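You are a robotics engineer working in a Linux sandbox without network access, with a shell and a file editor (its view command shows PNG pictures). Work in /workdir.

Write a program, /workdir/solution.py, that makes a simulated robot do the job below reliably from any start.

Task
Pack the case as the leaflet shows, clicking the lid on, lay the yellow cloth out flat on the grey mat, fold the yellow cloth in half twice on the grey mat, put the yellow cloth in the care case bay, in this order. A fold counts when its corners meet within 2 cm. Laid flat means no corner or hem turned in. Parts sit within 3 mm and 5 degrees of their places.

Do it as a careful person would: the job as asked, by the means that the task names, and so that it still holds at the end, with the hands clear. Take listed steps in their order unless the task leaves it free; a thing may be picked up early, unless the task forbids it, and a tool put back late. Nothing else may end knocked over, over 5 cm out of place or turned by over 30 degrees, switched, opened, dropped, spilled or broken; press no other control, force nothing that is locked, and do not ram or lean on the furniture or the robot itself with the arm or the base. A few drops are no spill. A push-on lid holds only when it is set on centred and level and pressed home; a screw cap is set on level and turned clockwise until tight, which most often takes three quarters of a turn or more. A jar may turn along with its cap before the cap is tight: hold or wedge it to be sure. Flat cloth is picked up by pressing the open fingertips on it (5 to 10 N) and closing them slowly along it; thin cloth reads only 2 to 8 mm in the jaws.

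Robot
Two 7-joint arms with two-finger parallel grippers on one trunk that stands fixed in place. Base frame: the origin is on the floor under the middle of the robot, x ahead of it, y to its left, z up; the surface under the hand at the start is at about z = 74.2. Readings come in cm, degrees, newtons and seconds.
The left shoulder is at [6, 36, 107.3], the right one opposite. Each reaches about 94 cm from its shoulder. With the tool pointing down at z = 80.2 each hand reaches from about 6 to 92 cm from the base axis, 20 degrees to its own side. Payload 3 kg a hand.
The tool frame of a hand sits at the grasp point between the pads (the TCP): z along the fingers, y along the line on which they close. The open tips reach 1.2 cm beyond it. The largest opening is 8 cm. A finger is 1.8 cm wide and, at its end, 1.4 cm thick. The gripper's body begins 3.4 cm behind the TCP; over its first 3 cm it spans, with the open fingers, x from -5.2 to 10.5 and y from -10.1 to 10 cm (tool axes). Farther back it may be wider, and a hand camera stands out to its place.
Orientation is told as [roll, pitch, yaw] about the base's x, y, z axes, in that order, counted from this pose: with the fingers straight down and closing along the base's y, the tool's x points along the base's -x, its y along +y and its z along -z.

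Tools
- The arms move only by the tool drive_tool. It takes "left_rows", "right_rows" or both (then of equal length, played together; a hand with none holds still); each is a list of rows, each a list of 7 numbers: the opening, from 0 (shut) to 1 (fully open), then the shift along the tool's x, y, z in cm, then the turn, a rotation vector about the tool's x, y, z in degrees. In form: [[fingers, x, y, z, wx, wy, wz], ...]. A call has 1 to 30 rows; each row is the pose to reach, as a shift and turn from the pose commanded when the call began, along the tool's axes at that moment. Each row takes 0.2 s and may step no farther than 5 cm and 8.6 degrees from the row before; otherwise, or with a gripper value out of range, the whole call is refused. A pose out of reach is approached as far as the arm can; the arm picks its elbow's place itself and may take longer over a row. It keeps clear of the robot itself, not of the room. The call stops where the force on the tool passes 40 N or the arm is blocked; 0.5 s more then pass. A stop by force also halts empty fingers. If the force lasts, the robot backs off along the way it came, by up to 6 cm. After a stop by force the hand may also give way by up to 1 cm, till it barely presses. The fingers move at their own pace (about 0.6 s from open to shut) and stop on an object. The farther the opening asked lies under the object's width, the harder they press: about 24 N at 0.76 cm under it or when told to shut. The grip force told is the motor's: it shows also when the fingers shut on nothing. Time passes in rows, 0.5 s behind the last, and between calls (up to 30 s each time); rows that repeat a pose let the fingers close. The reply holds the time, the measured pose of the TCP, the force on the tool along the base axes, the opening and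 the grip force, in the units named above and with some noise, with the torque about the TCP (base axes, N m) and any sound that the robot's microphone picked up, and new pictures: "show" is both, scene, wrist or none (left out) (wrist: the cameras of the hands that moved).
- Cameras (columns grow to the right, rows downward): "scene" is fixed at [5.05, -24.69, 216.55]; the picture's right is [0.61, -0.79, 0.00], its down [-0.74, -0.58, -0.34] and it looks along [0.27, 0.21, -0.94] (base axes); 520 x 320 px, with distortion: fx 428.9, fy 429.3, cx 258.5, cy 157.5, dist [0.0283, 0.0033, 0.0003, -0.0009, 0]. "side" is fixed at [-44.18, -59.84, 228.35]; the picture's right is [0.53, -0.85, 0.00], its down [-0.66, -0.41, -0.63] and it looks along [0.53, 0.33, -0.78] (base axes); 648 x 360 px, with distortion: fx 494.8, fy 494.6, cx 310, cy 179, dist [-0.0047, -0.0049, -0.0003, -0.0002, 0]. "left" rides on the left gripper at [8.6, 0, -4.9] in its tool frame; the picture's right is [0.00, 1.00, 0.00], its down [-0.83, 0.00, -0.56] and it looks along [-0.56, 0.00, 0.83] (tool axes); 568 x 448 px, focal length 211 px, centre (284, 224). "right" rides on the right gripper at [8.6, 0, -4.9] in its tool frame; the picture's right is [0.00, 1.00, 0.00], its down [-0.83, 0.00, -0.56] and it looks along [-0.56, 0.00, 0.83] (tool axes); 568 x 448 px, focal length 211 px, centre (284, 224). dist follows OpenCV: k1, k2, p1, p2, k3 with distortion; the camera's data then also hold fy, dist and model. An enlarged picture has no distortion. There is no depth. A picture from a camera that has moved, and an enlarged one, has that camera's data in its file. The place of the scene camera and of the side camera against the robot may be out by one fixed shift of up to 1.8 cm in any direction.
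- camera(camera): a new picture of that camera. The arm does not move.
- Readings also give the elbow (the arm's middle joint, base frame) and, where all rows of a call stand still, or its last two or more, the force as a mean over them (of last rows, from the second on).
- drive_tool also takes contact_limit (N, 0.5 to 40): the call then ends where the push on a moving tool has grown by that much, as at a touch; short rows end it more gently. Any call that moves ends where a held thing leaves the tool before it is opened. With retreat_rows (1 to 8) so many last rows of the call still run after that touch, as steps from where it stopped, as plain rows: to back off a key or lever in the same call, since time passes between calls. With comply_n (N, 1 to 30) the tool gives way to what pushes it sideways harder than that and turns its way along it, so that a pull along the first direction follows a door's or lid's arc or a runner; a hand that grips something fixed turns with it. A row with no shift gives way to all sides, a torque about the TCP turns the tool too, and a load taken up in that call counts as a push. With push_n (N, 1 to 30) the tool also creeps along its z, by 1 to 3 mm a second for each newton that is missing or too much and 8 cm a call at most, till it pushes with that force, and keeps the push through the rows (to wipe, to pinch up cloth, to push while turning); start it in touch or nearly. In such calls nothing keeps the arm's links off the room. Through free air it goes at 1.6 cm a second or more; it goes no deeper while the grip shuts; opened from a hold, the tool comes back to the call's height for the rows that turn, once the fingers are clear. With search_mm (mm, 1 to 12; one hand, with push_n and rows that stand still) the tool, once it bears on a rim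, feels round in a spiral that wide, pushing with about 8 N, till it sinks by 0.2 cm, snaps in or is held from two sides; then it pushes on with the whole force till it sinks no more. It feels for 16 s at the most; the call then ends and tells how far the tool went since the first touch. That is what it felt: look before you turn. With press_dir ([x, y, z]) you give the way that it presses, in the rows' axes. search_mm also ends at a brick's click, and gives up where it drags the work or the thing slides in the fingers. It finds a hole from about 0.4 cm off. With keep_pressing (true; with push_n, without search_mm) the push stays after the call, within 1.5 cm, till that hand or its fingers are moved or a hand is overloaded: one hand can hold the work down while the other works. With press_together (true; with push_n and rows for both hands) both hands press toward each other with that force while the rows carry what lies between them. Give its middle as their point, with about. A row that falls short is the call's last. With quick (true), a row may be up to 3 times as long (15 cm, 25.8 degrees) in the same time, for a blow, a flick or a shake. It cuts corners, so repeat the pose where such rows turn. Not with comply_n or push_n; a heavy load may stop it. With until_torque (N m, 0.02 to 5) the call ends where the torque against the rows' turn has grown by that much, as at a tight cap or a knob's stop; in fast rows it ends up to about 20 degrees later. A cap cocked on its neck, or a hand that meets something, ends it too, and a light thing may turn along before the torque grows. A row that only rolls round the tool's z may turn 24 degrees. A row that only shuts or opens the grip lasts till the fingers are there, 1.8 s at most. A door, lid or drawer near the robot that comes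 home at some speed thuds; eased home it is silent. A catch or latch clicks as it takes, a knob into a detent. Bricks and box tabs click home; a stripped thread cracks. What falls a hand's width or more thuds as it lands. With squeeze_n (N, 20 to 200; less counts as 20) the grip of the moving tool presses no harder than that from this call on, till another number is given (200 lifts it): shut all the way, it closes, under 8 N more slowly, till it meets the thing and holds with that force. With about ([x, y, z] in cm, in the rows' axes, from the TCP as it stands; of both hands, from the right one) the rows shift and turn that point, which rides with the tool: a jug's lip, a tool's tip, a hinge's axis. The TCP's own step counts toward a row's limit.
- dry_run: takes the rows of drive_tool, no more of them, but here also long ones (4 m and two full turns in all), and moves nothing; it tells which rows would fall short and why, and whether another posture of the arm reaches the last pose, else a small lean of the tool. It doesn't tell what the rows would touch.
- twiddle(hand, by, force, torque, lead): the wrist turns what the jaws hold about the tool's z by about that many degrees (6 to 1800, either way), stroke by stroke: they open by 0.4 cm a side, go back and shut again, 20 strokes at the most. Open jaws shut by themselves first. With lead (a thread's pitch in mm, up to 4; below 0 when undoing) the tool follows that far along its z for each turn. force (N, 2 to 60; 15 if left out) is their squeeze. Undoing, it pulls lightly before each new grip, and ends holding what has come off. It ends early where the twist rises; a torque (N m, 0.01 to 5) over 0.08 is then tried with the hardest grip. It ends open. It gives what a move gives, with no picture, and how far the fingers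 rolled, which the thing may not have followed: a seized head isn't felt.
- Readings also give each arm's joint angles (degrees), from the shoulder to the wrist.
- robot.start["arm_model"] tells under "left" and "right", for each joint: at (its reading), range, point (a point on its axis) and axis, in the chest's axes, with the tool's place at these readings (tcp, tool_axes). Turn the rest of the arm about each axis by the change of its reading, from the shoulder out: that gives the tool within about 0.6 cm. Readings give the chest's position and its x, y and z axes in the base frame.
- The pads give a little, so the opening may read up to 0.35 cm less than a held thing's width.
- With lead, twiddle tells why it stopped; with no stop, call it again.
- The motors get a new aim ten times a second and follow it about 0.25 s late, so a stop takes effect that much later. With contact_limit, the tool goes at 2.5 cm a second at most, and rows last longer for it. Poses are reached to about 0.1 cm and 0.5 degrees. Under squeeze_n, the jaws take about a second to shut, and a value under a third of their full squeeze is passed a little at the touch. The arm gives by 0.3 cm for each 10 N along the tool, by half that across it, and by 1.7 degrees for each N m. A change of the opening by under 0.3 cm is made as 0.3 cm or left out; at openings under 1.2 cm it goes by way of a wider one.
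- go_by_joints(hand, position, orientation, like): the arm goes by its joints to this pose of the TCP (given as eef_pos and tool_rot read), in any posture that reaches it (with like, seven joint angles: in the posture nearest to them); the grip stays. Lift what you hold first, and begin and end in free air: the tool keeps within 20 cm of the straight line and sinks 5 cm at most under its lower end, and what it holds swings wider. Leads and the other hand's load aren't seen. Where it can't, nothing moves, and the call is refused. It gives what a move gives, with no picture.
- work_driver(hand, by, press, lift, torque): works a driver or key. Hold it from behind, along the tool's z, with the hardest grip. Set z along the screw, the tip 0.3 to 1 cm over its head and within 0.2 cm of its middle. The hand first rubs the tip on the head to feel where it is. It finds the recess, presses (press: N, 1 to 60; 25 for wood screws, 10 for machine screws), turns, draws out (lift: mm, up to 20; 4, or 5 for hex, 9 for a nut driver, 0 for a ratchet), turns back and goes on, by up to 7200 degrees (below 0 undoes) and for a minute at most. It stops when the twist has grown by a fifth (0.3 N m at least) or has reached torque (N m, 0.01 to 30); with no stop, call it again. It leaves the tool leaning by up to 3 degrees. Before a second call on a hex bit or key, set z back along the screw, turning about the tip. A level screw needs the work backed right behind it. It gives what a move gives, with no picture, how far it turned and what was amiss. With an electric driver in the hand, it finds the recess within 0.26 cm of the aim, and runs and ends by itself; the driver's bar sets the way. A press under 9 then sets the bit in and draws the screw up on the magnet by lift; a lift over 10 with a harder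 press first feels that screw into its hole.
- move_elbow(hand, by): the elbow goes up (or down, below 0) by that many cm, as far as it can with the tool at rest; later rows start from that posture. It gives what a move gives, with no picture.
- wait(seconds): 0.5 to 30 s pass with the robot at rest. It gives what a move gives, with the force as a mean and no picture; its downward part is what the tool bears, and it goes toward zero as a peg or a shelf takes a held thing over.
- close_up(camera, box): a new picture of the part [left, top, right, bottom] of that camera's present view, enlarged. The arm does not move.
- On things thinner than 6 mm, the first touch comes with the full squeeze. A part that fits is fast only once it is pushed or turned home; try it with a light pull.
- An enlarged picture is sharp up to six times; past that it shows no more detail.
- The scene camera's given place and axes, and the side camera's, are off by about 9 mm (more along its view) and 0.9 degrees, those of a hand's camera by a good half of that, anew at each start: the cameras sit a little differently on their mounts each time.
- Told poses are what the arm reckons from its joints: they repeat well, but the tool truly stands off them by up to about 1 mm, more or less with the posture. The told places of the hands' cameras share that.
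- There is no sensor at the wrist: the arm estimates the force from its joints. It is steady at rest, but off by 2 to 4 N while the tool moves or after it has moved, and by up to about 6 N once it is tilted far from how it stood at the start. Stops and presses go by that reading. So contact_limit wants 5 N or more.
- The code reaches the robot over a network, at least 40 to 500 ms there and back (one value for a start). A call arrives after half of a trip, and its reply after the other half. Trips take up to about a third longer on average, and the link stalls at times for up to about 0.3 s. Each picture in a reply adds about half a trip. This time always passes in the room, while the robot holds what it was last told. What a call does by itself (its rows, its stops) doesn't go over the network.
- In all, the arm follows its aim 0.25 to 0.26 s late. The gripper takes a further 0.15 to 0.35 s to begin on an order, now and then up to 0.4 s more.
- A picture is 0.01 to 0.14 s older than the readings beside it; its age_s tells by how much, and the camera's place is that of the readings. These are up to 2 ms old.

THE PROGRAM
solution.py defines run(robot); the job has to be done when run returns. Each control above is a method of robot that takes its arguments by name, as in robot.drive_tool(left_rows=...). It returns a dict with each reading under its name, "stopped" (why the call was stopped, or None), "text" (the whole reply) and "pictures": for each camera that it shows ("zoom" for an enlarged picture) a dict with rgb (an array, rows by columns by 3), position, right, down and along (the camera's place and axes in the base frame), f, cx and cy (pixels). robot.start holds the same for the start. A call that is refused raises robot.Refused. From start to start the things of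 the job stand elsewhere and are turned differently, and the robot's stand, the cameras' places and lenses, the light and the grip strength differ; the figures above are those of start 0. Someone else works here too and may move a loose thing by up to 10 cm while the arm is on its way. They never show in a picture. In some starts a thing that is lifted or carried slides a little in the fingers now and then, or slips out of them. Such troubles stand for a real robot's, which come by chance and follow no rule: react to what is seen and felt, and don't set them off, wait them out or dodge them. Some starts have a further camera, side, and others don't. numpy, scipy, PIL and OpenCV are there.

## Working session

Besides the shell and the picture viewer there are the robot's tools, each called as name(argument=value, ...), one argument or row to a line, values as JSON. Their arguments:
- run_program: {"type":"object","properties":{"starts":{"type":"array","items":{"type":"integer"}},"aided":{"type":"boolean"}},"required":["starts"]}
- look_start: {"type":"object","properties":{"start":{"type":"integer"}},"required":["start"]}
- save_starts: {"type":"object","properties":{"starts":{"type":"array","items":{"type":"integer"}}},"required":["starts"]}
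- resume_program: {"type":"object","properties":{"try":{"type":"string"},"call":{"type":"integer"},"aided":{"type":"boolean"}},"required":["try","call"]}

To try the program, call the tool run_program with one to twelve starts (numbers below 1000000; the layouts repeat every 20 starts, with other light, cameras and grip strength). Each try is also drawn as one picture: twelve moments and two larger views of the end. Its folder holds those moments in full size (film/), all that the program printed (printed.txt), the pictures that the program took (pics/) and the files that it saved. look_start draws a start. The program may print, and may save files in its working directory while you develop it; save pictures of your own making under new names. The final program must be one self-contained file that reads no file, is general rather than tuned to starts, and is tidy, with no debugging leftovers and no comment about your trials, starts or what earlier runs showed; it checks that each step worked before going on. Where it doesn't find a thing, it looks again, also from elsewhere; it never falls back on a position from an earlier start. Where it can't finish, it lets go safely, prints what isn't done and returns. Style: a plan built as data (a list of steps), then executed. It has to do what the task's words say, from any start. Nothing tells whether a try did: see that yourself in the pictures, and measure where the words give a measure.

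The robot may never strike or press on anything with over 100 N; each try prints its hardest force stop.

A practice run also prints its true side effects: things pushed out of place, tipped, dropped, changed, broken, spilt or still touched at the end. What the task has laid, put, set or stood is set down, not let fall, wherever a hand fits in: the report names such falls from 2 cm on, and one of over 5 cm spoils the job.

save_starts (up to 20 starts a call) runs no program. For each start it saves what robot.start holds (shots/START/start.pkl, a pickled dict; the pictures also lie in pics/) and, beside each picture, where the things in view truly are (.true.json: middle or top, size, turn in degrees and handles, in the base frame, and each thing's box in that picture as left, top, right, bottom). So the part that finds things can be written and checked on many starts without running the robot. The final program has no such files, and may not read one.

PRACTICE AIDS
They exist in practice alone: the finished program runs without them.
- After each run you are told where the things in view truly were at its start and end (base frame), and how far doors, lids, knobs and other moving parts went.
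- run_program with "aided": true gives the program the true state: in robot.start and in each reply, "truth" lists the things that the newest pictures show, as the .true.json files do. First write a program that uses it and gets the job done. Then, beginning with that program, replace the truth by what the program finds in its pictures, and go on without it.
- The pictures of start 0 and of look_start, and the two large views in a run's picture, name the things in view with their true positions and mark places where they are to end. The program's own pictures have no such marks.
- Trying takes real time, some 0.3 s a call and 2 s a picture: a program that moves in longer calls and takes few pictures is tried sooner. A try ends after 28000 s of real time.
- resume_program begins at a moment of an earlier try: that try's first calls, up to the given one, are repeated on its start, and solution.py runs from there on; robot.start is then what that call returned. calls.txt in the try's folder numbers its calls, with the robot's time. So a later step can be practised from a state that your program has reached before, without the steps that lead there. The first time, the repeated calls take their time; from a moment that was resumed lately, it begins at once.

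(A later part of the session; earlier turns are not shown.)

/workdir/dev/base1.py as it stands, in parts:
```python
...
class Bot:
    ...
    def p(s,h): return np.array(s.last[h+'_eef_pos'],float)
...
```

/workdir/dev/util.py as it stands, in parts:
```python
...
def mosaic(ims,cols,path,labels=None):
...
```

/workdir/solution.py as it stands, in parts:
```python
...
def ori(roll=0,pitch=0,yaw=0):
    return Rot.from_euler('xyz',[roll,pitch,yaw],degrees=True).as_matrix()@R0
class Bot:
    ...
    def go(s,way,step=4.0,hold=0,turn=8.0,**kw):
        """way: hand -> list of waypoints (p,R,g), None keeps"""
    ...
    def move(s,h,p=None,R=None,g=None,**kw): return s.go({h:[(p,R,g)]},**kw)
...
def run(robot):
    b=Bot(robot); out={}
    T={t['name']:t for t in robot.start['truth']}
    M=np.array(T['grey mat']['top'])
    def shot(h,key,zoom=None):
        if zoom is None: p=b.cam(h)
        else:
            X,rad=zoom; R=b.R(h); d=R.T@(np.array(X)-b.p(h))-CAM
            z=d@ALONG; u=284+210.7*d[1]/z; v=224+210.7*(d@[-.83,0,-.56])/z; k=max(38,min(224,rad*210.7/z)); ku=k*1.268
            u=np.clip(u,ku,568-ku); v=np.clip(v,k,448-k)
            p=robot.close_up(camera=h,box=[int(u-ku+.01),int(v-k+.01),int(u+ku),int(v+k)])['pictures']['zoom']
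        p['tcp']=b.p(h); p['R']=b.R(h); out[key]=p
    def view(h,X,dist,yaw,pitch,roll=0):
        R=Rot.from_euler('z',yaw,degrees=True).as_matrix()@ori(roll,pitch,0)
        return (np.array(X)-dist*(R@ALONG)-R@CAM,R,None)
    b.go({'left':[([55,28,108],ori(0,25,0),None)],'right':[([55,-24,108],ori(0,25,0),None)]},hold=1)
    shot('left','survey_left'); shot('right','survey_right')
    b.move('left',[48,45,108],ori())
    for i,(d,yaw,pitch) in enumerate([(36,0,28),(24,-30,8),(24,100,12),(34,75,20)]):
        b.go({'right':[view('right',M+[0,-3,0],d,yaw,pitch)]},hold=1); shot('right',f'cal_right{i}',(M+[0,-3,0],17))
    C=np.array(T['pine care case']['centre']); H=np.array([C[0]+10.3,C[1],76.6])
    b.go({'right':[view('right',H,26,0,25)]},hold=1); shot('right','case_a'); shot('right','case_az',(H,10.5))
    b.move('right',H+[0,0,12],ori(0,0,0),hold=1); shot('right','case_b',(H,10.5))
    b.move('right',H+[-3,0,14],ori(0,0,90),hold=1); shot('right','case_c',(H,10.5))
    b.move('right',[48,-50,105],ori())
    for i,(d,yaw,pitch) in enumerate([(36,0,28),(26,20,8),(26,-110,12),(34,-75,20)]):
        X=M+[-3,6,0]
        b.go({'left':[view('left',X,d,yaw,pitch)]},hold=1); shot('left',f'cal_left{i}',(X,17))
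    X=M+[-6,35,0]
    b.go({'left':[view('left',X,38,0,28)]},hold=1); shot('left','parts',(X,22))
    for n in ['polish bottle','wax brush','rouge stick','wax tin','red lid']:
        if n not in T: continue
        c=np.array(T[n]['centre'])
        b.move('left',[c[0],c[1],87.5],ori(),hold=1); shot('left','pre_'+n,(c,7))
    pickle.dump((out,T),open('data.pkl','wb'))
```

View /workdir/v/a.png

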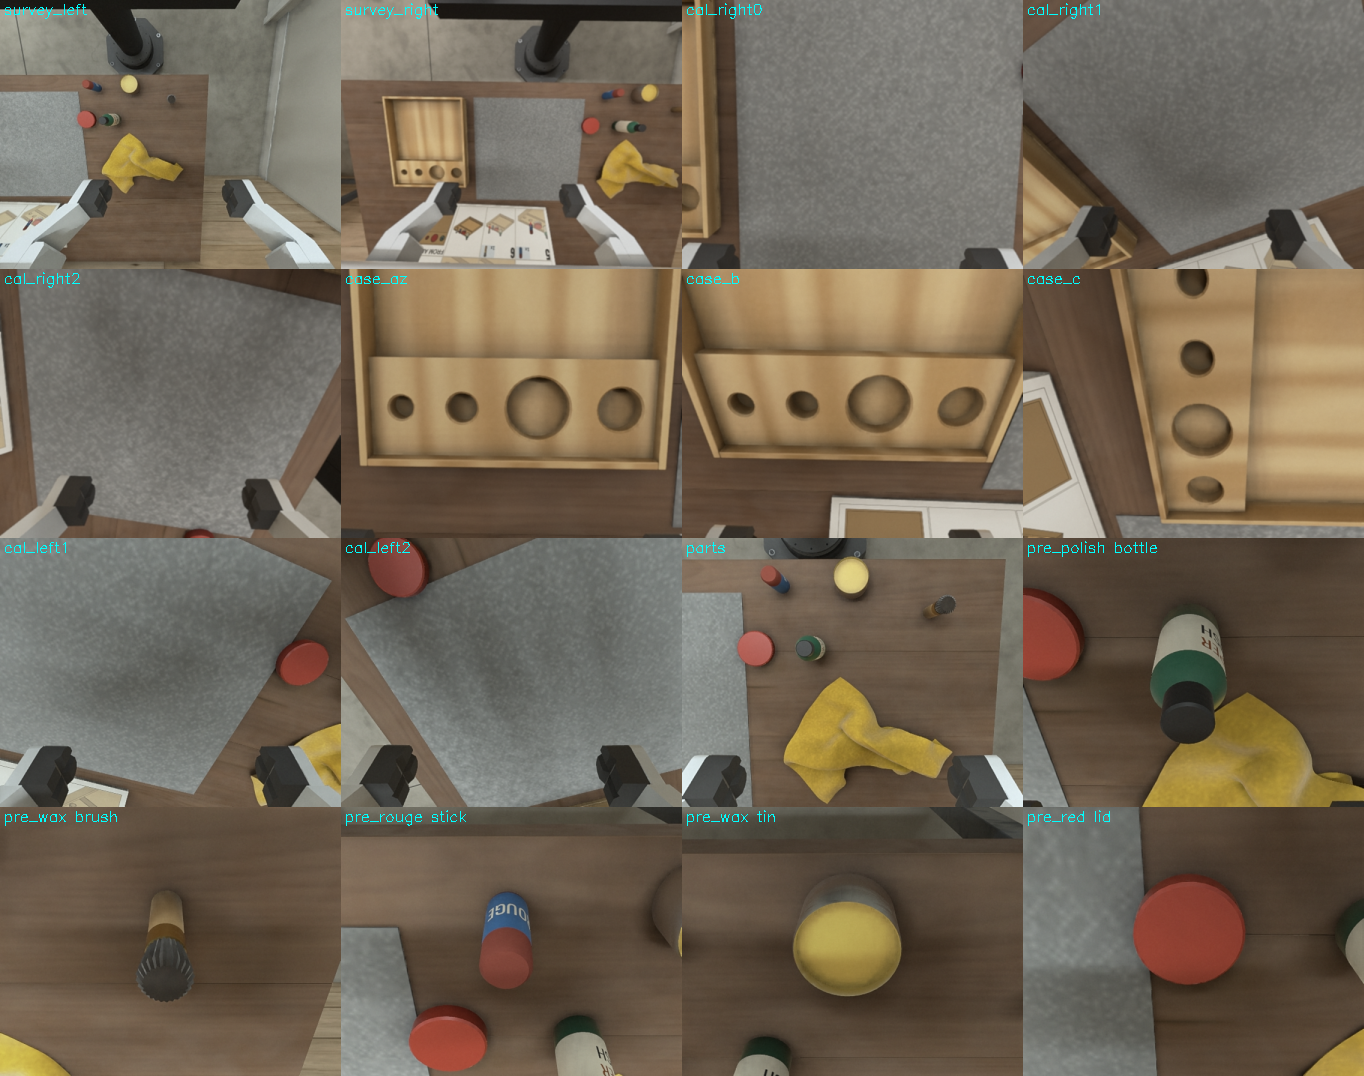

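```bash
mkdir -p /workdir/src; cd /workdir/src; cat > s00_head.py <<'EOF'
"""Pack a care case, then lay out, fold and stow its cloth, with two arms.

All lengths are in cm and all angles in degrees, in the robot's base frame.
The hand cameras are calibrated on the mat first; everything else is found in their pictures.
"""
from dataclasses import dataclass

import cv2
import numpy as np
from scipy import ndimage, optimize
from scipy.spatial.transform import Rotation

HANDS = ("left", "right")
UP = np.array([0.0, 0.0, 1.0])


class Trouble(Exception):
    """A step cannot be completed."""


EOF
cat > s10_geom.py <<'EOF'
# ---------------------------------------------------------------- geometry and pictures

def unit(v):
    v = np.asarray(v, float)
    return v / max(np.linalg.norm(v), 1e-9)


def heading(degrees):
    return np.array([np.cos(np.radians(degrees)), np.sin(np.radians(degrees))])


def bearing(v):
    return float(np.degrees(np.arctan2(v[1], v[0])))


def wrap(degrees, period=360.0):
    return (degrees + period / 2) % period - period / 2


def left_of(v):
    return np.array([-v[1], v[0]])


def at(xy, z):
    """Points of the plane lifted to height z."""
    xy = np.asarray(xy, float)[..., :2]
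    return np.concatenate([xy, np.broadcast_to(np.asarray(z, float)[..., None], xy.shape[:-1] + (1,))], -1)


def turn(vector_degrees):
    return Rotation.from_rotvec(np.asarray(vector_degrees, float), degrees=True).as_matrix()


def attitude(yaw=0.0, pitch=0.0, roll=0.0):
    """Tool axes (as columns) for the robot's roll, pitch and yaw; all zero is fingers down."""
    return Rotation.from_euler("xyz", [roll, pitch, yaw], degrees=True).as_matrix() @ np.diag([-1.0, 1.0, -1.0])


@dataclass
class Frame:
    """A place and a direction on the table."""
    origin: np.ndarray
    yaw: float

    def world(self, ahead, left):
        return self.origin + np.multiply.outer(ahead, heading(self.yaw)) + np.multiply.outer(left, heading(self.yaw + 90))

    def local(self, xy):
        d = np.asarray(xy, float)[..., :2] - self.origin
        return np.stack([d @ heading(self.yaw), d @ heading(self.yaw + 90)], -1)


class Picture:
    """A hand camera's picture. `mount` corrects the told camera pose: a shift and a turn in camera axes."""

    def __init__(self, data, hand, mount=np.zeros(6)):
        self.hand = hand
        self.rgb = np.asarray(data["rgb"], np.float32)
        self.f, self.centre = float(data["f"]), np.array([data["cx"], data["cy"]], float) - 0.5
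        self.told_position = np.array(data["position"], float)
        self.told_axes = np.array([data["right"], data["down"], data["along"]], float).T
        self.remount(mount)

    def remount(self, mount):
        self.position = self.told_position + self.told_axes @ mount[:3]
        self.axes = self.told_axes @ turn(mount[3:])
        return self

    def pixels(self, points):
        d = (np.asarray(points, float) - self.position) @ self.axes
        return self.centre + self.f * d[..., :2] / np.maximum(d[..., 2:], 1e-3)

    def on_plane(self, pixels, z):
        d = at((np.asarray(pixels, float) - self.centre) / self.f, 1.0) @ self.axes.T
        return (self.position + d * ((z - self.position[2]) / d[..., 2])[..., None])[..., :2]

    def colours(self, points, image=None):
        """What the picture shows at these points in space; NaN outside it."""
        image = self.rgb if image is None else image
        uv = self.pixels(points).astype(np.float32)
        flat = uv.reshape(-1, 2)
        rows = np.resize(flat, (-(-len(flat) // 1024), 1024, 2))
        out = cv2.remap(image, rows, None, cv2.INTER_LINEAR, borderMode=cv2.BORDER_REPLICATE)
        out = out.reshape((-1,) + image.shape[2:])[:len(flat)]
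        out[((flat < 0) | (flat > np.array(image.shape[1::-1]) - 1)).any(1)] = np.nan
        return out.reshape(uv.shape[:-1] + image.shape[2:])


class Grid:
    """A square patch of the table as an image: rows run along x, columns along y."""

    def __init__(self, centre, half, density):
        self.density, self.size = density, int(round(2 * half * density))
        self.corner = np.asarray(centre, float)[:2] - (self.size - 1) / 2 / density

    def places(self, cells=None):
        if cells is None:
            cells = np.stack(np.meshgrid(np.arange(self.size), np.arange(self.size), indexing="ij"), -1)
        return self.corner + np.asarray(cells, float) / self.density

    def cells(self, xy):
        return (np.asarray(xy, float)[..., :2] - self.corner) * self.density

    def view(self, picture, z, image=None):
        return picture.colours(at(self.places(), z), image)


def blurred(image, sigma):
    return cv2.GaussianBlur(image, (0, 0), sigma)


def warmth(rgb):
    """Red against blue, whatever the brightness: low on grey, high on wood."""
    return (rgb[..., 0] - rgb[..., 2]) / (rgb[..., 0] + rgb[..., 2] + 10)


def peak(score):
    """The place of the highest score, to a fraction of a cell."""
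    cell = np.array(np.unravel_index(np.argmax(score), score.shape))
    place = cell.astype(float)
    for axis, step in enumerate(np.eye(2, dtype=int)):
        if 0 < cell[axis] < score.shape[axis] - 1:
            a, b, c = score[tuple(cell - step)], score[tuple(cell)], score[tuple(cell + step)]
            place[axis] += np.clip(0.5 * (a - c) / min(a - 2 * b + c, -1e-9), -0.5, 0.5)
    return place, float(score[tuple(cell)])


def find_rectangle(contrast, grid, length, width, yaws):
    """The rectangle that is high in `contrast` within and low just outside, with its weakest side's step."""
    contrast = np.nan_to_num(contrast, nan=float(np.nanmedian(contrast))).astype(np.float32)
    stencil = Grid((0, 0), np.hypot(length, width) / 2 + 2.5, grid.density)
    stencil.size |= 1
    offsets = stencil.places() - stencil.places().mean((0, 1))
    best = (-np.inf, None, 0.0)
    for yaw in yaws:
        local = Frame(np.zeros(2), yaw).local(offsets)
        sides = []
        for axis, sign in ((0, 1), (0, -1), (1, 1), (1, -1)):
            out = sign * local[..., axis] - (length, width)[axis] / 2
            kernel = -out * np.exp(-out ** 2 / 1.2) * (np.abs(local[..., 1 - axis]) < (width, length)[axis] / 2)
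            kernel = np.where(kernel > 0, kernel / kernel[kernel > 0].sum(), -kernel / kernel[kernel < 0].sum())
            sides.append(cv2.filter2D(contrast, -1, kernel.astype(np.float32), borderType=cv2.BORDER_REPLICATE))
        cell, score = peak(np.mean(sides, 0) + np.min(sides, 0))
        if score > best[0]:
            weakest = float(np.min(sides, 0)[tuple(np.round(cell).astype(int))])
            best = (score, Frame(grid.places(cell), float(yaw)), weakest)
    return best[1], best[2]


# ---------------------------------------------------------------- the mat and the camera mounts

MAT_SIDE = 36.0
MAT_THICKNESS = 0.2


def find_mat(picture, z):
    grid = Grid(picture.position, 60, 2.5)
    grey = -np.clip(warmth(grid.view(picture, z)), -0.3, 0.35)
    mat, _ = find_rectangle(grey, grid, MAT_SIDE, MAT_SIDE, np.arange(-44, 46, 3))
    mat, step = find_rectangle(grey, grid, MAT_SIDE, MAT_SIDE, mat.yaw + np.arange(-2, 2.1, 0.5))
    return mat if step > 0.04 else None


def mat_landmarks(pictures, mat, z):
    """Spots of the mat's grain that are seen in several pictures: (spot, picture, pixel) triples."""
    grid = Grid(mat.origin, 24, 6)
    patch, reach = 15, 24
    grains = []
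    for picture in pictures:
        grey = np.log(picture.rgb.mean(2) + 10)
        view = grid.view(picture, z, grey)
        view = np.nan_to_num(view, nan=float(np.nanmean(view)))
        grains.append(np.clip(blurred(view, 0.8) - blurred(view, 4), -0.06, 0.06))
    sightings, spots = [], 0
    for first, grain in enumerate(grains):
        for ahead in np.arange(-14, 14.1, 4.6):
            for left in np.arange(-14, 14.1, 4.6):
                r, c = np.round(grid.cells(mat.world(ahead, left))).astype(int)
                sample = grain[r - patch:r + patch + 1, c - patch:c + patch + 1]
                if min(r, c) < patch + reach or sample.std() < 0.003:
                    continue
                seen = [(first, np.array([r, c], float))]
                for other in range(first + 1, len(grains)):
                    area = grains[other][r - patch - reach:r + patch + reach + 1, c - patch - reach:c + patch + reach + 1]
                    cell, likeness = peak(cv2.matchTemplate(area, sample, cv2.TM_CCOEFF_NORMED))
                    if likeness > 0.6:
                        seen.append((other, cell + [r - reach, c - reach]))
                if len(seen) > 1:
                    sightings += [(spots, i, pictures[i].pixels(at(grid.places(cell), z))) for i, cell in seen]
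                    spots += 1
    return sightings


def calibrate(pictures, mat, z):
    """The mount correction of one camera under which its pictures of the mat agree, and the error left."""
    mount, error = np.zeros(6), np.inf
    for _ in range(2):
        sightings = mat_landmarks([p.remount(mount) for p in pictures], mat, z)
        if len(sightings) < 60:
            return mount, np.inf
        spot, shown_in, pixel = (np.array(column) for column in zip(*sightings))
        origin = np.unique(spot, return_index=True)[1][spot]
        later = origin != np.arange(len(spot))

        def gaps(trial):
            places = np.zeros((len(spot), 2))
            for i, picture in enumerate(pictures):
                places[shown_in == i] = picture.remount(trial).on_plane(pixel[shown_in == i], z)
            return (places - places[origin])[later].ravel()

        for scale in (0.5, 0.05):
            mount = optimize.least_squares(lambda m: np.r_[gaps(m), 0.03 * m], mount, loss="cauchy", f_scale=scale).x
        error = float(np.median(np.abs(gaps(mount))))
    return mount, error


EOF
cd ../dev; cat > lib.py <<'EOF'
import glob
_src=''.join(open(f).read() for f in sorted(glob.glob('/workdir/src/s*.py')))
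exec(compile(_src,'solution_src','exec'))
EOF
cat > t_cal.py <<'EOF'
from lib import *
import pickle,time,glob
np.set_printoptions(precision=2,suppress=True)
for f in sorted(glob.glob('../runs/006*/data.pkl')):
    o,T=pickle.load(open(f,'rb')); t0=time.time()
    mat=find_mat(Picture(o['survey_right'],'right'),74.2); mounts={}
    print(f[8:20],'raw',mat.origin-T['grey mat']['top'][:2],mat.yaw,end=' ')
    for h in HANDS:
        m,e=calibrate([Picture(o[f'cal_{h}{i}'],h) for i in range(4)],mat,74.2); mounts[h]=m
        print(h,m,round(e,3),end=' ')
    mat=find_mat(Picture(o['survey_right'],'right',mounts['right']),74.2)
    print(mat.origin-T['grey mat']['top'][:2],mat.yaw,round(time.time()-t0,1))
    pickle.dump(mounts,open(f.replace('data','mounts'),'wb'))
EOF
python3 t_cal.py
```

```text
006_start11/ raw [-0.38  0.14] 0.0 left [-0.01  0.72 -0.69  0.08  0.18 -0.72] 0.015 right [-0.08  0.22  0.04 -0.32 -0.1  -0.12] 0.009 [ 0.05 -0.02] 0.0 3.9
006_start17/ raw [1.41 0.26] 0.0 left [ 0.18  0.09  0.96 -0.23  0.12 -0.25] 0.012 right [ 0.15 -0.29 -0.4   1.2  -0.49 -0.55] 0.014 [-0.04  0.07] 0.0 3.9
006_start18/ raw [-0.36 -0.38] 0.0 left [ 0.43  0.45 -0.56 -0.15  0.27 -0.33] 0.014 right [ 0.23  0.2   0.08 -0.16  0.02 -0.26] 0.012 [-0.06 -0.09] 0.0 4.1
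006_start2/d raw [-0.75  0.26] 0.0 left [-0.6  -0.22 -1.05  0.03 -0.67  0.57] 0.009 right [ 0.08  0.67 -0.16  0.03 -0.46  0.25] 0.006 [-0.    0.02] 0.0 4.0
006_start25/ raw [-0.2  -0.85] 0.0 left [ 0.19 -0.26  0.1   0.13  0.66 -0.05] 0.014 right [ 0.22 -0.05 -0.4  -0.03  0.41 -0.21] 0.007 [-0.12  0.02] 0.0 3.9
006_start3/d raw [-0.68 -0.05] 0.0 left [-0.48 -0.03  0.23  0.46 -0.24 -0.23] 0.012 right [ 0.35  0.1   0.61 -0.46 -0.04  0.85] 0.007 [ 0.08 -0.08] 0.0 3.9
006_start7/d raw [-0.85  0.68] 0.0 left [ 0.21 -0.13  0.75 -0.03  0.25  0.43] 0.013 right [-0.18  0.28  0.16 -0.53 -0.34 -0.08] 0.008 [-0.1   0.12] 0.0 3.3
006_start8/d raw [-0.01 -1.  ] 0.0 left [-0.72 -0.22 -0.45 -0.12 -0.06  0.05] 0.016 right [ 0.09  0.4   0.39  0.54  0.99 -0.35] 0.02 [-0.07 -0.17] 0.0 3.9
```

```bash
cd /workdir/dev; cat > t_case.py <<'EOF'
from lib import *
from util import mosaic
import pickle,glob
np.set_printoptions(precision=2,suppress=True)
def circle_fit(pics,c,r,z):
    a=np.radians(np.arange(0,360,4)); d=np.stack([np.cos(a),np.sin(a)],-1)
    pix=[]
    for p in pics:
        s=np.arange(-.3,.301,.02); P=c+(r+s)[None,:,None]*d[:,None,:]
        v=p.colours(at(P,z)).mean(-1); g=ndimage.gaussian_filter1d(v,2,axis=1,order=1)
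        k=np.argmax(np.nan_to_num(g),1); pix.append(p.pixels(at(P[np.arange(len(a)),k],z)))
    def res(x): return np.nan_to_num(np.concatenate([np.linalg.norm(p.on_plane(u,x[3])-x[:2],axis=1)-x[2] for p,u in zip(pics,pix)]))
    return optimize.least_squares(res,[*c,r,z],loss='cauchy',f_scale=.03).x
ims=[]
for f in sorted(glob.glob('../runs/006*/data.pkl')):
    o,T=pickle.load(open(f,'rb')); m=pickle.load(open(f.replace('data','mounts'),'rb'))
    C=np.array(T['pine care case']['centre'][:2])
    pics=[Picture(o[k],'right',m['right']) for k in('case_az','case_b','case_c')]
    out=[]
    for y,r in((7.8,1.85),(1.4,2.65),(-4.6,1.3),(-9.2,1.1)):
        x=np.array([C[0]+10,C[1]+y*.93,r,76.3])
        x=np.array([C[0]+10,C[1]+{7.8:8.2,1.4:1.9,-4.6:-4.0,-9.2:-8.7}[y],r,76.3])
        for i in range(4): x=circle_fit(pics,x[:2],x[2],x[3])
        out.append(x-[*C,0,0])
    print(f[8:19],*out)
    if '17' in f:
        for p in pics: ims.append(np.nan_to_num(Grid(C+[10,0],13,20).view(p,76.3))[140:380].astype(np.uint8))
        # side profiles of the parts
        for n in ['polish bottle','wax brush','rouge stick','wax tin','red lid']:
            pass
mosaic(ims,3,'../v/a.png')
EOF
python3 t_case.py
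```

```text
006_start11 [10.02  8.56  1.79 76.05] [10.03  2.08  2.63 76.09] [10.04 -4.03  1.27 76.1 ] [10.04 -8.91  0.99 76.16]
006_start17 [ 9.99  8.69  1.79 76.08] [10.03  2.1   2.58 75.92] [ 9.94 -4.04  1.25 76.05] [10.   -8.95  0.96 75.93]
006_start18 [ 9.9   8.49  1.76 76.07] [ 9.92  1.93  2.55 76.09] [ 9.91 -4.13  1.23 76.15] [ 9.95 -8.94  0.95 76.18]
006_start2/ [ 9.93  8.61  1.79 76.01] [ 9.93  2.    2.59 75.95] [ 9.91 -4.08  1.22 75.95] [ 9.86 -8.9   0.96 76.11]
006_start25 [ 9.93  8.59  1.77 76.07] [ 9.91  2.03  2.58 76.05] [ 9.87 -4.05  1.25 76.16] [ 9.92 -8.92  0.98 76.08]
006_start3/ [ 9.98  8.67  1.79 76.01] [ 9.97  2.08  2.59 75.9 ] [ 9.82 -4.02  1.28 76.14] [ 9.79 -8.88  1.03 76.23]
006_start7/ [ 9.98  8.69  1.78 76.04] [ 9.98  2.09  2.58 76.01] [10.01 -3.98  1.22 75.95] [ 9.99 -8.86  0.97 76.01]
006_start8/ [ 9.93  8.45  1.78 76.05] [10.01  1.89  2.55 76.09] [ 9.99 -4.19  1.25 76.32] [10.09 -9.03  0.96 76.18]
```

View /workdir/v/a.png

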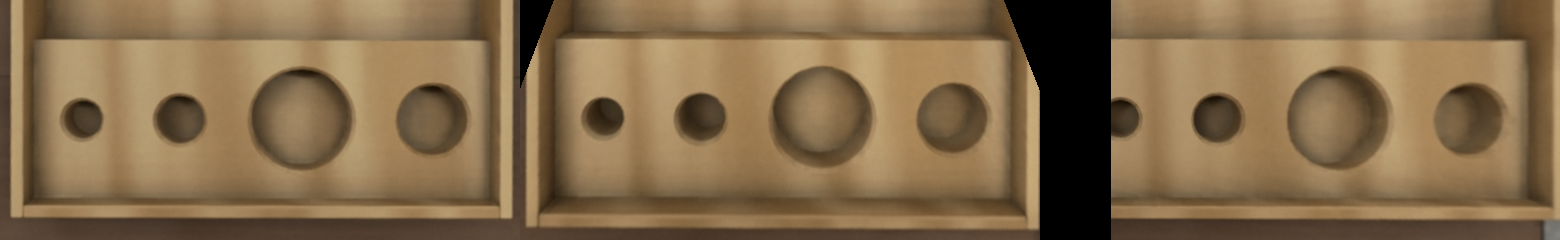

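```bash
cd /workdir; python3 - <<'EOF'
s=open('solution.py').read()
i=s.index("    b.go({'left':[([55,28,108]")
s=s[:i]+'''    b.move('right',[48,-50,105],ori())
    for i,(d,yaw,pitch) in enumerate([(36,0,28),(26,20,8),(26,-110,12),(34,-75,20)]):
        X=M+[-3,6,0]
        b.go({'left':[view('left',X,d,yaw,pitch)]},hold=1); shot('left',f'cal_left{i}',(X,17))
    for n in ['polish bottle','wax brush','rouge stick','wax tin','red lid']:
        c=np.array(T[n]['centre'])
        b.go({'left':[view('left',c,26,-20 if n!='polish bottle' else -50,-30)]},hold=1); shot('left','side_'+n,(c,5))
    pickle.dump((out,T),open('data.pkl','wb'))
'''
open('solution.py','w').write(s)
EOF
```

```text
(no output)
```

run_program(
  starts=[18],
  aided=true,
)

```text
start 18: the program ran to its end; ended at 31 s after 19 calls; force stops 0; side effects: none; picture: runs/007_start18/film.png
truly, at the start (base frame, cm): polish bottle middle [55.7, 20.2, 78.4], turned 29.0 degrees; wax tin middle [51.8, 30.8, 75.8], turned 109.0 degrees; rouge stick middle [69.6, 19.0, 77.0], turned 81.0 degrees; wax brush middle [61.9, 39.5, 77.8], turned -44.0 degrees; red lid middle [47.8, 21.3, 74.6], turned -117.0 degrees; yellow cloth middle [72.7, 28.9, 76.0], its own corners [[70.0, 39.7, 74.1], [68.3, 30.1, 74.1], [84.3, 23.8, 74.1], [66.4, 21.4, 74.1]], 28% lying open; grey mat top [66.0, -3.5, 74.2], turned -90.0 degrees; care case bay top [59.1, -36.0, 74.6], turned -90.0 degrees; pine care case middle [63.0, -36.0, 75.7], turned -90.0 degrees
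truly, at the end (base frame, cm): polish bottle middle [55.7, 20.2, 78.4], turned 29.0 degrees; wax tin middle [51.8, 30.8, 75.8], turned 109.0 degrees; rouge stick middle [69.6, 19.0, 77.0], turned 81.0 degrees; wax brush middle [61.9, 39.5, 77.8], turned -44.0 degrees; red lid middle [47.8, 21.3, 74.6], turned -117.0 degrees; yellow cloth middle [72.7, 28.9, 76.0], its own corners [[70.0, 39.7, 74.1], [68.3, 30.1, 74.1], [84.3, 23.8, 74.1], [66.4, 21.4, 74.1]], 28% lying open; grey mat top [66.0, -3.5, 74.2], turned -90.0 degrees; care case bay top [59.1, -36.0, 74.6], turned -90.0 degrees; pine care case middle [63.0, -36.0, 75.7], turned -90.0 degrees
```

```bash
cd /workdir/dev; cat > t_side.py <<'EOF'
from lib import *
from util import mosaic
import pickle
o,T=pickle.load(open('../runs/007_start18/data.pkl','rb'))
mat=Frame(np.array(T['grey mat']['top'][:2]),0)
m,e=calibrate([Picture(o[f'cal_left{i}'],'left') for i in range(4)],mat,74.2); print(m,e)
ims=[]
for n in ['polish bottle','wax brush','rouge stick','wax tin','red lid']:
    p=Picture(o['side_'+n],'left',m); c=np.array(T[n]['centre'][:2]); d=left_of(unit(c-p.position[:2]))
    h=10-np.arange(560)/50; s=(np.arange(300)-150)/50
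    im=np.nan_to_num(p.colours(at(c+s[None,:,None]*d*np.ones((560,1,1)),74+h[:,None]*np.ones(300))))
    im=np.clip(im*1.4,0,255).astype(np.uint8)
    for k in range(10): cv2.line(im,(0,500-50*k),(22,500-50*k),(0,255,255)); cv2.putText(im,str(k),(24,504-50*k),0,.4,(0,255,255))
    for k in range(-2,3): cv2.line(im,(150+50*k,0),(150+50*k,15),(0,255,255))
    ims.append(im); print(n,np.degrees(np.arctan2(p.position[2]-78,np.linalg.norm(c-p.position[:2]))))
mosaic(ims,5,'../v/a.png')
EOF
python3 t_side.py
```

```text
[ 0.49251073  0.47161324 -0.57122961 -0.11824372  0.14130173 -0.05260141] 0.010134290620284814
polish bottle 27.41259825040267
wax brush 26.599330192396554
rouge stick 24.907272901652757
wax tin 22.374604886130264
red lid 19.88823147518678
```

View /workdir/v/a.png

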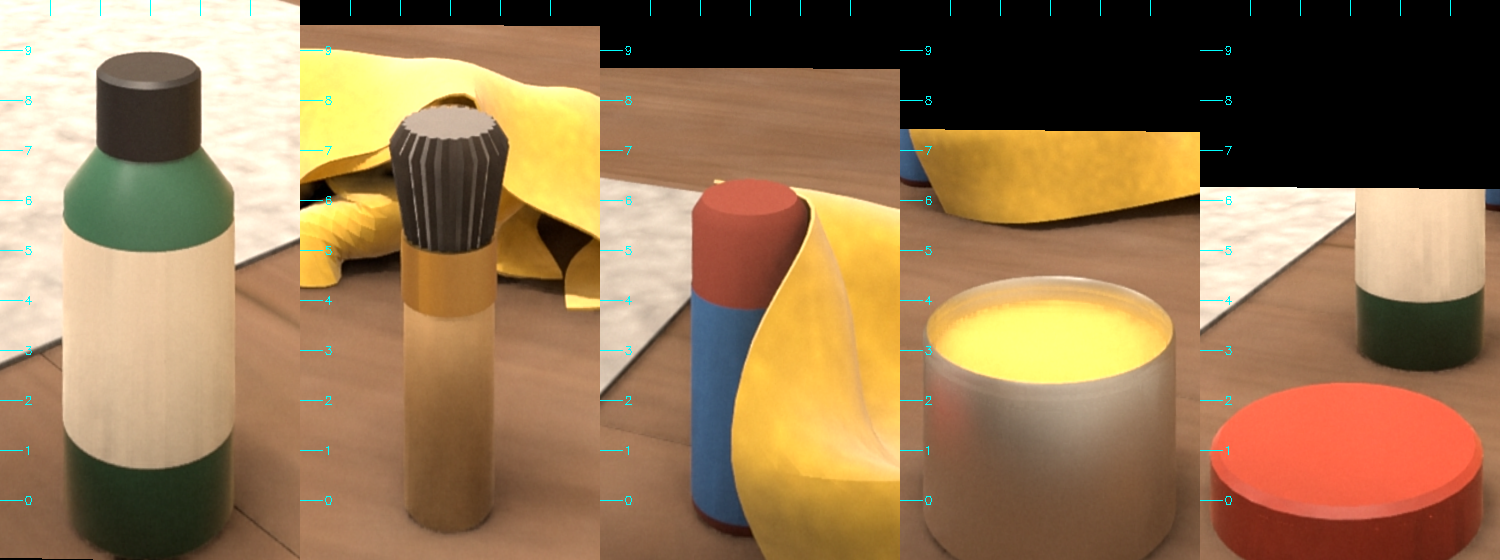

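```bash
cd /workdir/dev; cat > t_col.py <<'EOF'
from lib import *
import pickle,glob,collections
np.set_printoptions(precision=2,suppress=True)
S={'polish bottle':[('capt',8.7,0,.8),('cap',7.9,1.03,None),('shoulder',6.7,1.37,None),('label',3.7,1.7,None),('base',.8,1.7,None)],
'wax brush':[('top',7.6,0,.7),('bristle',6.3,1.0,None),('ferrule',4.7,.92,None),('handle',2,.88,None)],
'rouge stick':[('top',6.1,0,.7),('red',5.2,1.15,None),('blue',2.2,1.15,None)],
'wax tin':[('wax',3.2,0,1.5),('side',2,2.5,None)],'red lid':[('top',1.3,0,2.2),('side',.6,2.7,None)]}
D=collections.defaultdict(list)
def feat(c): c=np.log(c+.04); return np.stack([c[...,1],c[...,0]-c[...,1],c[...,2]-c[...,1]],-1)
for f in sorted(glob.glob('../runs/006*/data.pkl')):
    o,T=pickle.load(open(f,'rb')); m=pickle.load(open(f.replace('data','mounts'),'rb'))
    M=np.array(T['grey mat']['top'][:2])
    gs=[np.nanmedian(Grid(M,15,1).view(Picture(o[k],'left',m['left']),74.2).reshape(-1,3),0) for k in('survey_left','cal_left0','cal_left1','cal_left3')]; g=gs[1]
    print(f[8:19],*[x.round() for x in gs])
    for n,ss in S.items():
        c=np.array(T[n]['centre'][:2])
        for k in('parts','pre_'+n):
            p=Picture(o[k],'left',m['left']); d=p.position[:2]-c
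            for nm,z,r,rt in ss:
                if rt: P=at(c+rt*np.array([heading(a) for a in range(0,360,30)])*.8,74+z)
                else:
                    if np.linalg.norm(d)<7: continue
                    P=at(c+r*np.array([heading(bearing(d)+a) for a in range(-30,31,10)]),74+z)
                D[n,nm].append(np.median(feat(p.colours(P)/g),0))
    p=Picture(o['parts'],'left',m['left'])
    D['table',''].append(np.nanmedian(feat(Grid(M+[-8,35],10,1).view(p,74).reshape(-1,3)/g),0))
    D['cloth',''].append(np.nanmedian(feat(Grid(T['yellow cloth']['centre'],4,2).view(p,76).reshape(-1,3)/g),0))
    p=Picture(o['case_az'],'right',m['right']); g=np.nanmedian(Grid(M,15,1).view(Picture(o['cal_right0'],'right',m['right']),74.2).reshape(-1,3),0)
    D['case',''].append(np.nanmedian(feat(Grid(T['pine care case']['centre'],8,2).view(p,75).reshape(-1,3)/g),0))
for k,v in D.items(): v=np.array(v); print(k,np.nanmedian(v,0),np.nanpercentile(v,5,axis=0),np.nanpercentile(v,95,axis=0))
EOF
python3 t_col.py
```

```text
006_start11 [133. 127. 115.] [120. 115. 103.] [115. 108.  96.] [112. 105.  94.]
006_start17 [142. 147. 144.] [116. 120. 117.] [115. 119. 115.] [122. 126. 122.]
006_start18 [161. 148. 133.] [121. 110.  98.] [127. 115. 102.] [123. 111.  99.]
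006_start2/ [147. 147. 140.] [130. 128. 122.] [119. 118. 110.] [129. 127. 119.]
006_start25 [144. 143. 140.] [122. 121. 118.] [111. 109. 105.] [108. 106. 103.]
006_start3/ [135. 135. 130.] [121. 120. 115.] [114. 113. 107.] [120. 119. 113.]
006_start7/ [153. 164. 182.] [125. 134. 148.] [108. 115. 125.] [106. 113. 123.]
006_start8/ [133. 131. 125.] [131. 129. 122.] [104. 102.  96.] [109. 107. 100.]
('polish bottle', 'capt') [-0.82  0.05 -0.04] [-1.13 -0.   -0.15] [-0.28  0.13  0.02]
('polish bottle', 'cap') [-1.2   0.06 -0.08] [-1.39 -0.03 -0.19] [-0.92  0.12 -0.05]
('polish bottle', 'shoulder') [-0.42 -0.44 -0.22] [-0.7  -0.51 -0.28] [-0.23 -0.36 -0.2 ]
('polish bottle', 'label') [ 0.09  0.06 -0.1 ] [-0.05  0.04 -0.17] [ 0.36  0.11 -0.09]
('polish bottle', 'base') [-0.79  0.08 -0.24] [-0.91 -0.02 -0.29] [-0.58  0.16 -0.18]
('wax brush', 'top') [-0.71  0.1  -0.09] [-0.91  0.09 -0.11] [-0.59  0.12 -0.06]
('wax brush', 'bristle') [-0.67  0.06 -0.04] [-0.89  0.04 -0.08] [-0.39  0.08 -0.02]
('wax brush', 'ferrule') [-0.57  0.34 -0.63] [-0.75  0.3  -0.78] [-0.39  0.38 -0.48]
('wax brush', 'handle') [-0.42  0.23 -0.34] [-0.71  0.21 -0.47] [-0.1   0.25 -0.3 ]
('rouge stick', 'top') [-0.55  0.61 -0.15] [-0.7   0.59 -0.18] [-0.28  0.64 -0.12]
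('rouge stick', 'red') [-0.77  0.61 -0.16] [-1.09  0.58 -0.21] [-0.57  0.67 -0.1 ]
('rouge stick', 'blue') [-0.43 -0.22  0.24] [-0.79 -0.37 -0.26] [0.09 0.06 0.34]
('wax tin', 'wax') [ 0.37  0.15 -0.59] [ 0.18  0.09 -0.66] [ 0.57  0.19 -0.4 ]
('wax tin', 'side') [-0.67  0.22 -0.2 ] [-0.79  0.11 -0.27] [-0.4   0.28 -0.12]
('red lid', 'top') [-0.49  0.75 -0.16] [-0.61  0.33 -0.23] [ 0.19  0.8  -0.  ]
('red lid', 'side') [-1.04  0.74 -0.27] [-1.22  0.5  -0.31] [-0.68  0.82 -0.16]
('table', '') [-0.26  0.19 -0.16] [-0.41  0.19 -0.17] [-0.19  0.2  -0.15]
('cloth', '') [-0.03  0.21 -0.82] [-0.29  0.21 -0.88] [ 0.11  0.23 -0.68]
('case', '') [ 0.26  0.15 -0.26] [ 0.18  0.13 -0.27] [ 0.33  0.16 -0.26]
```

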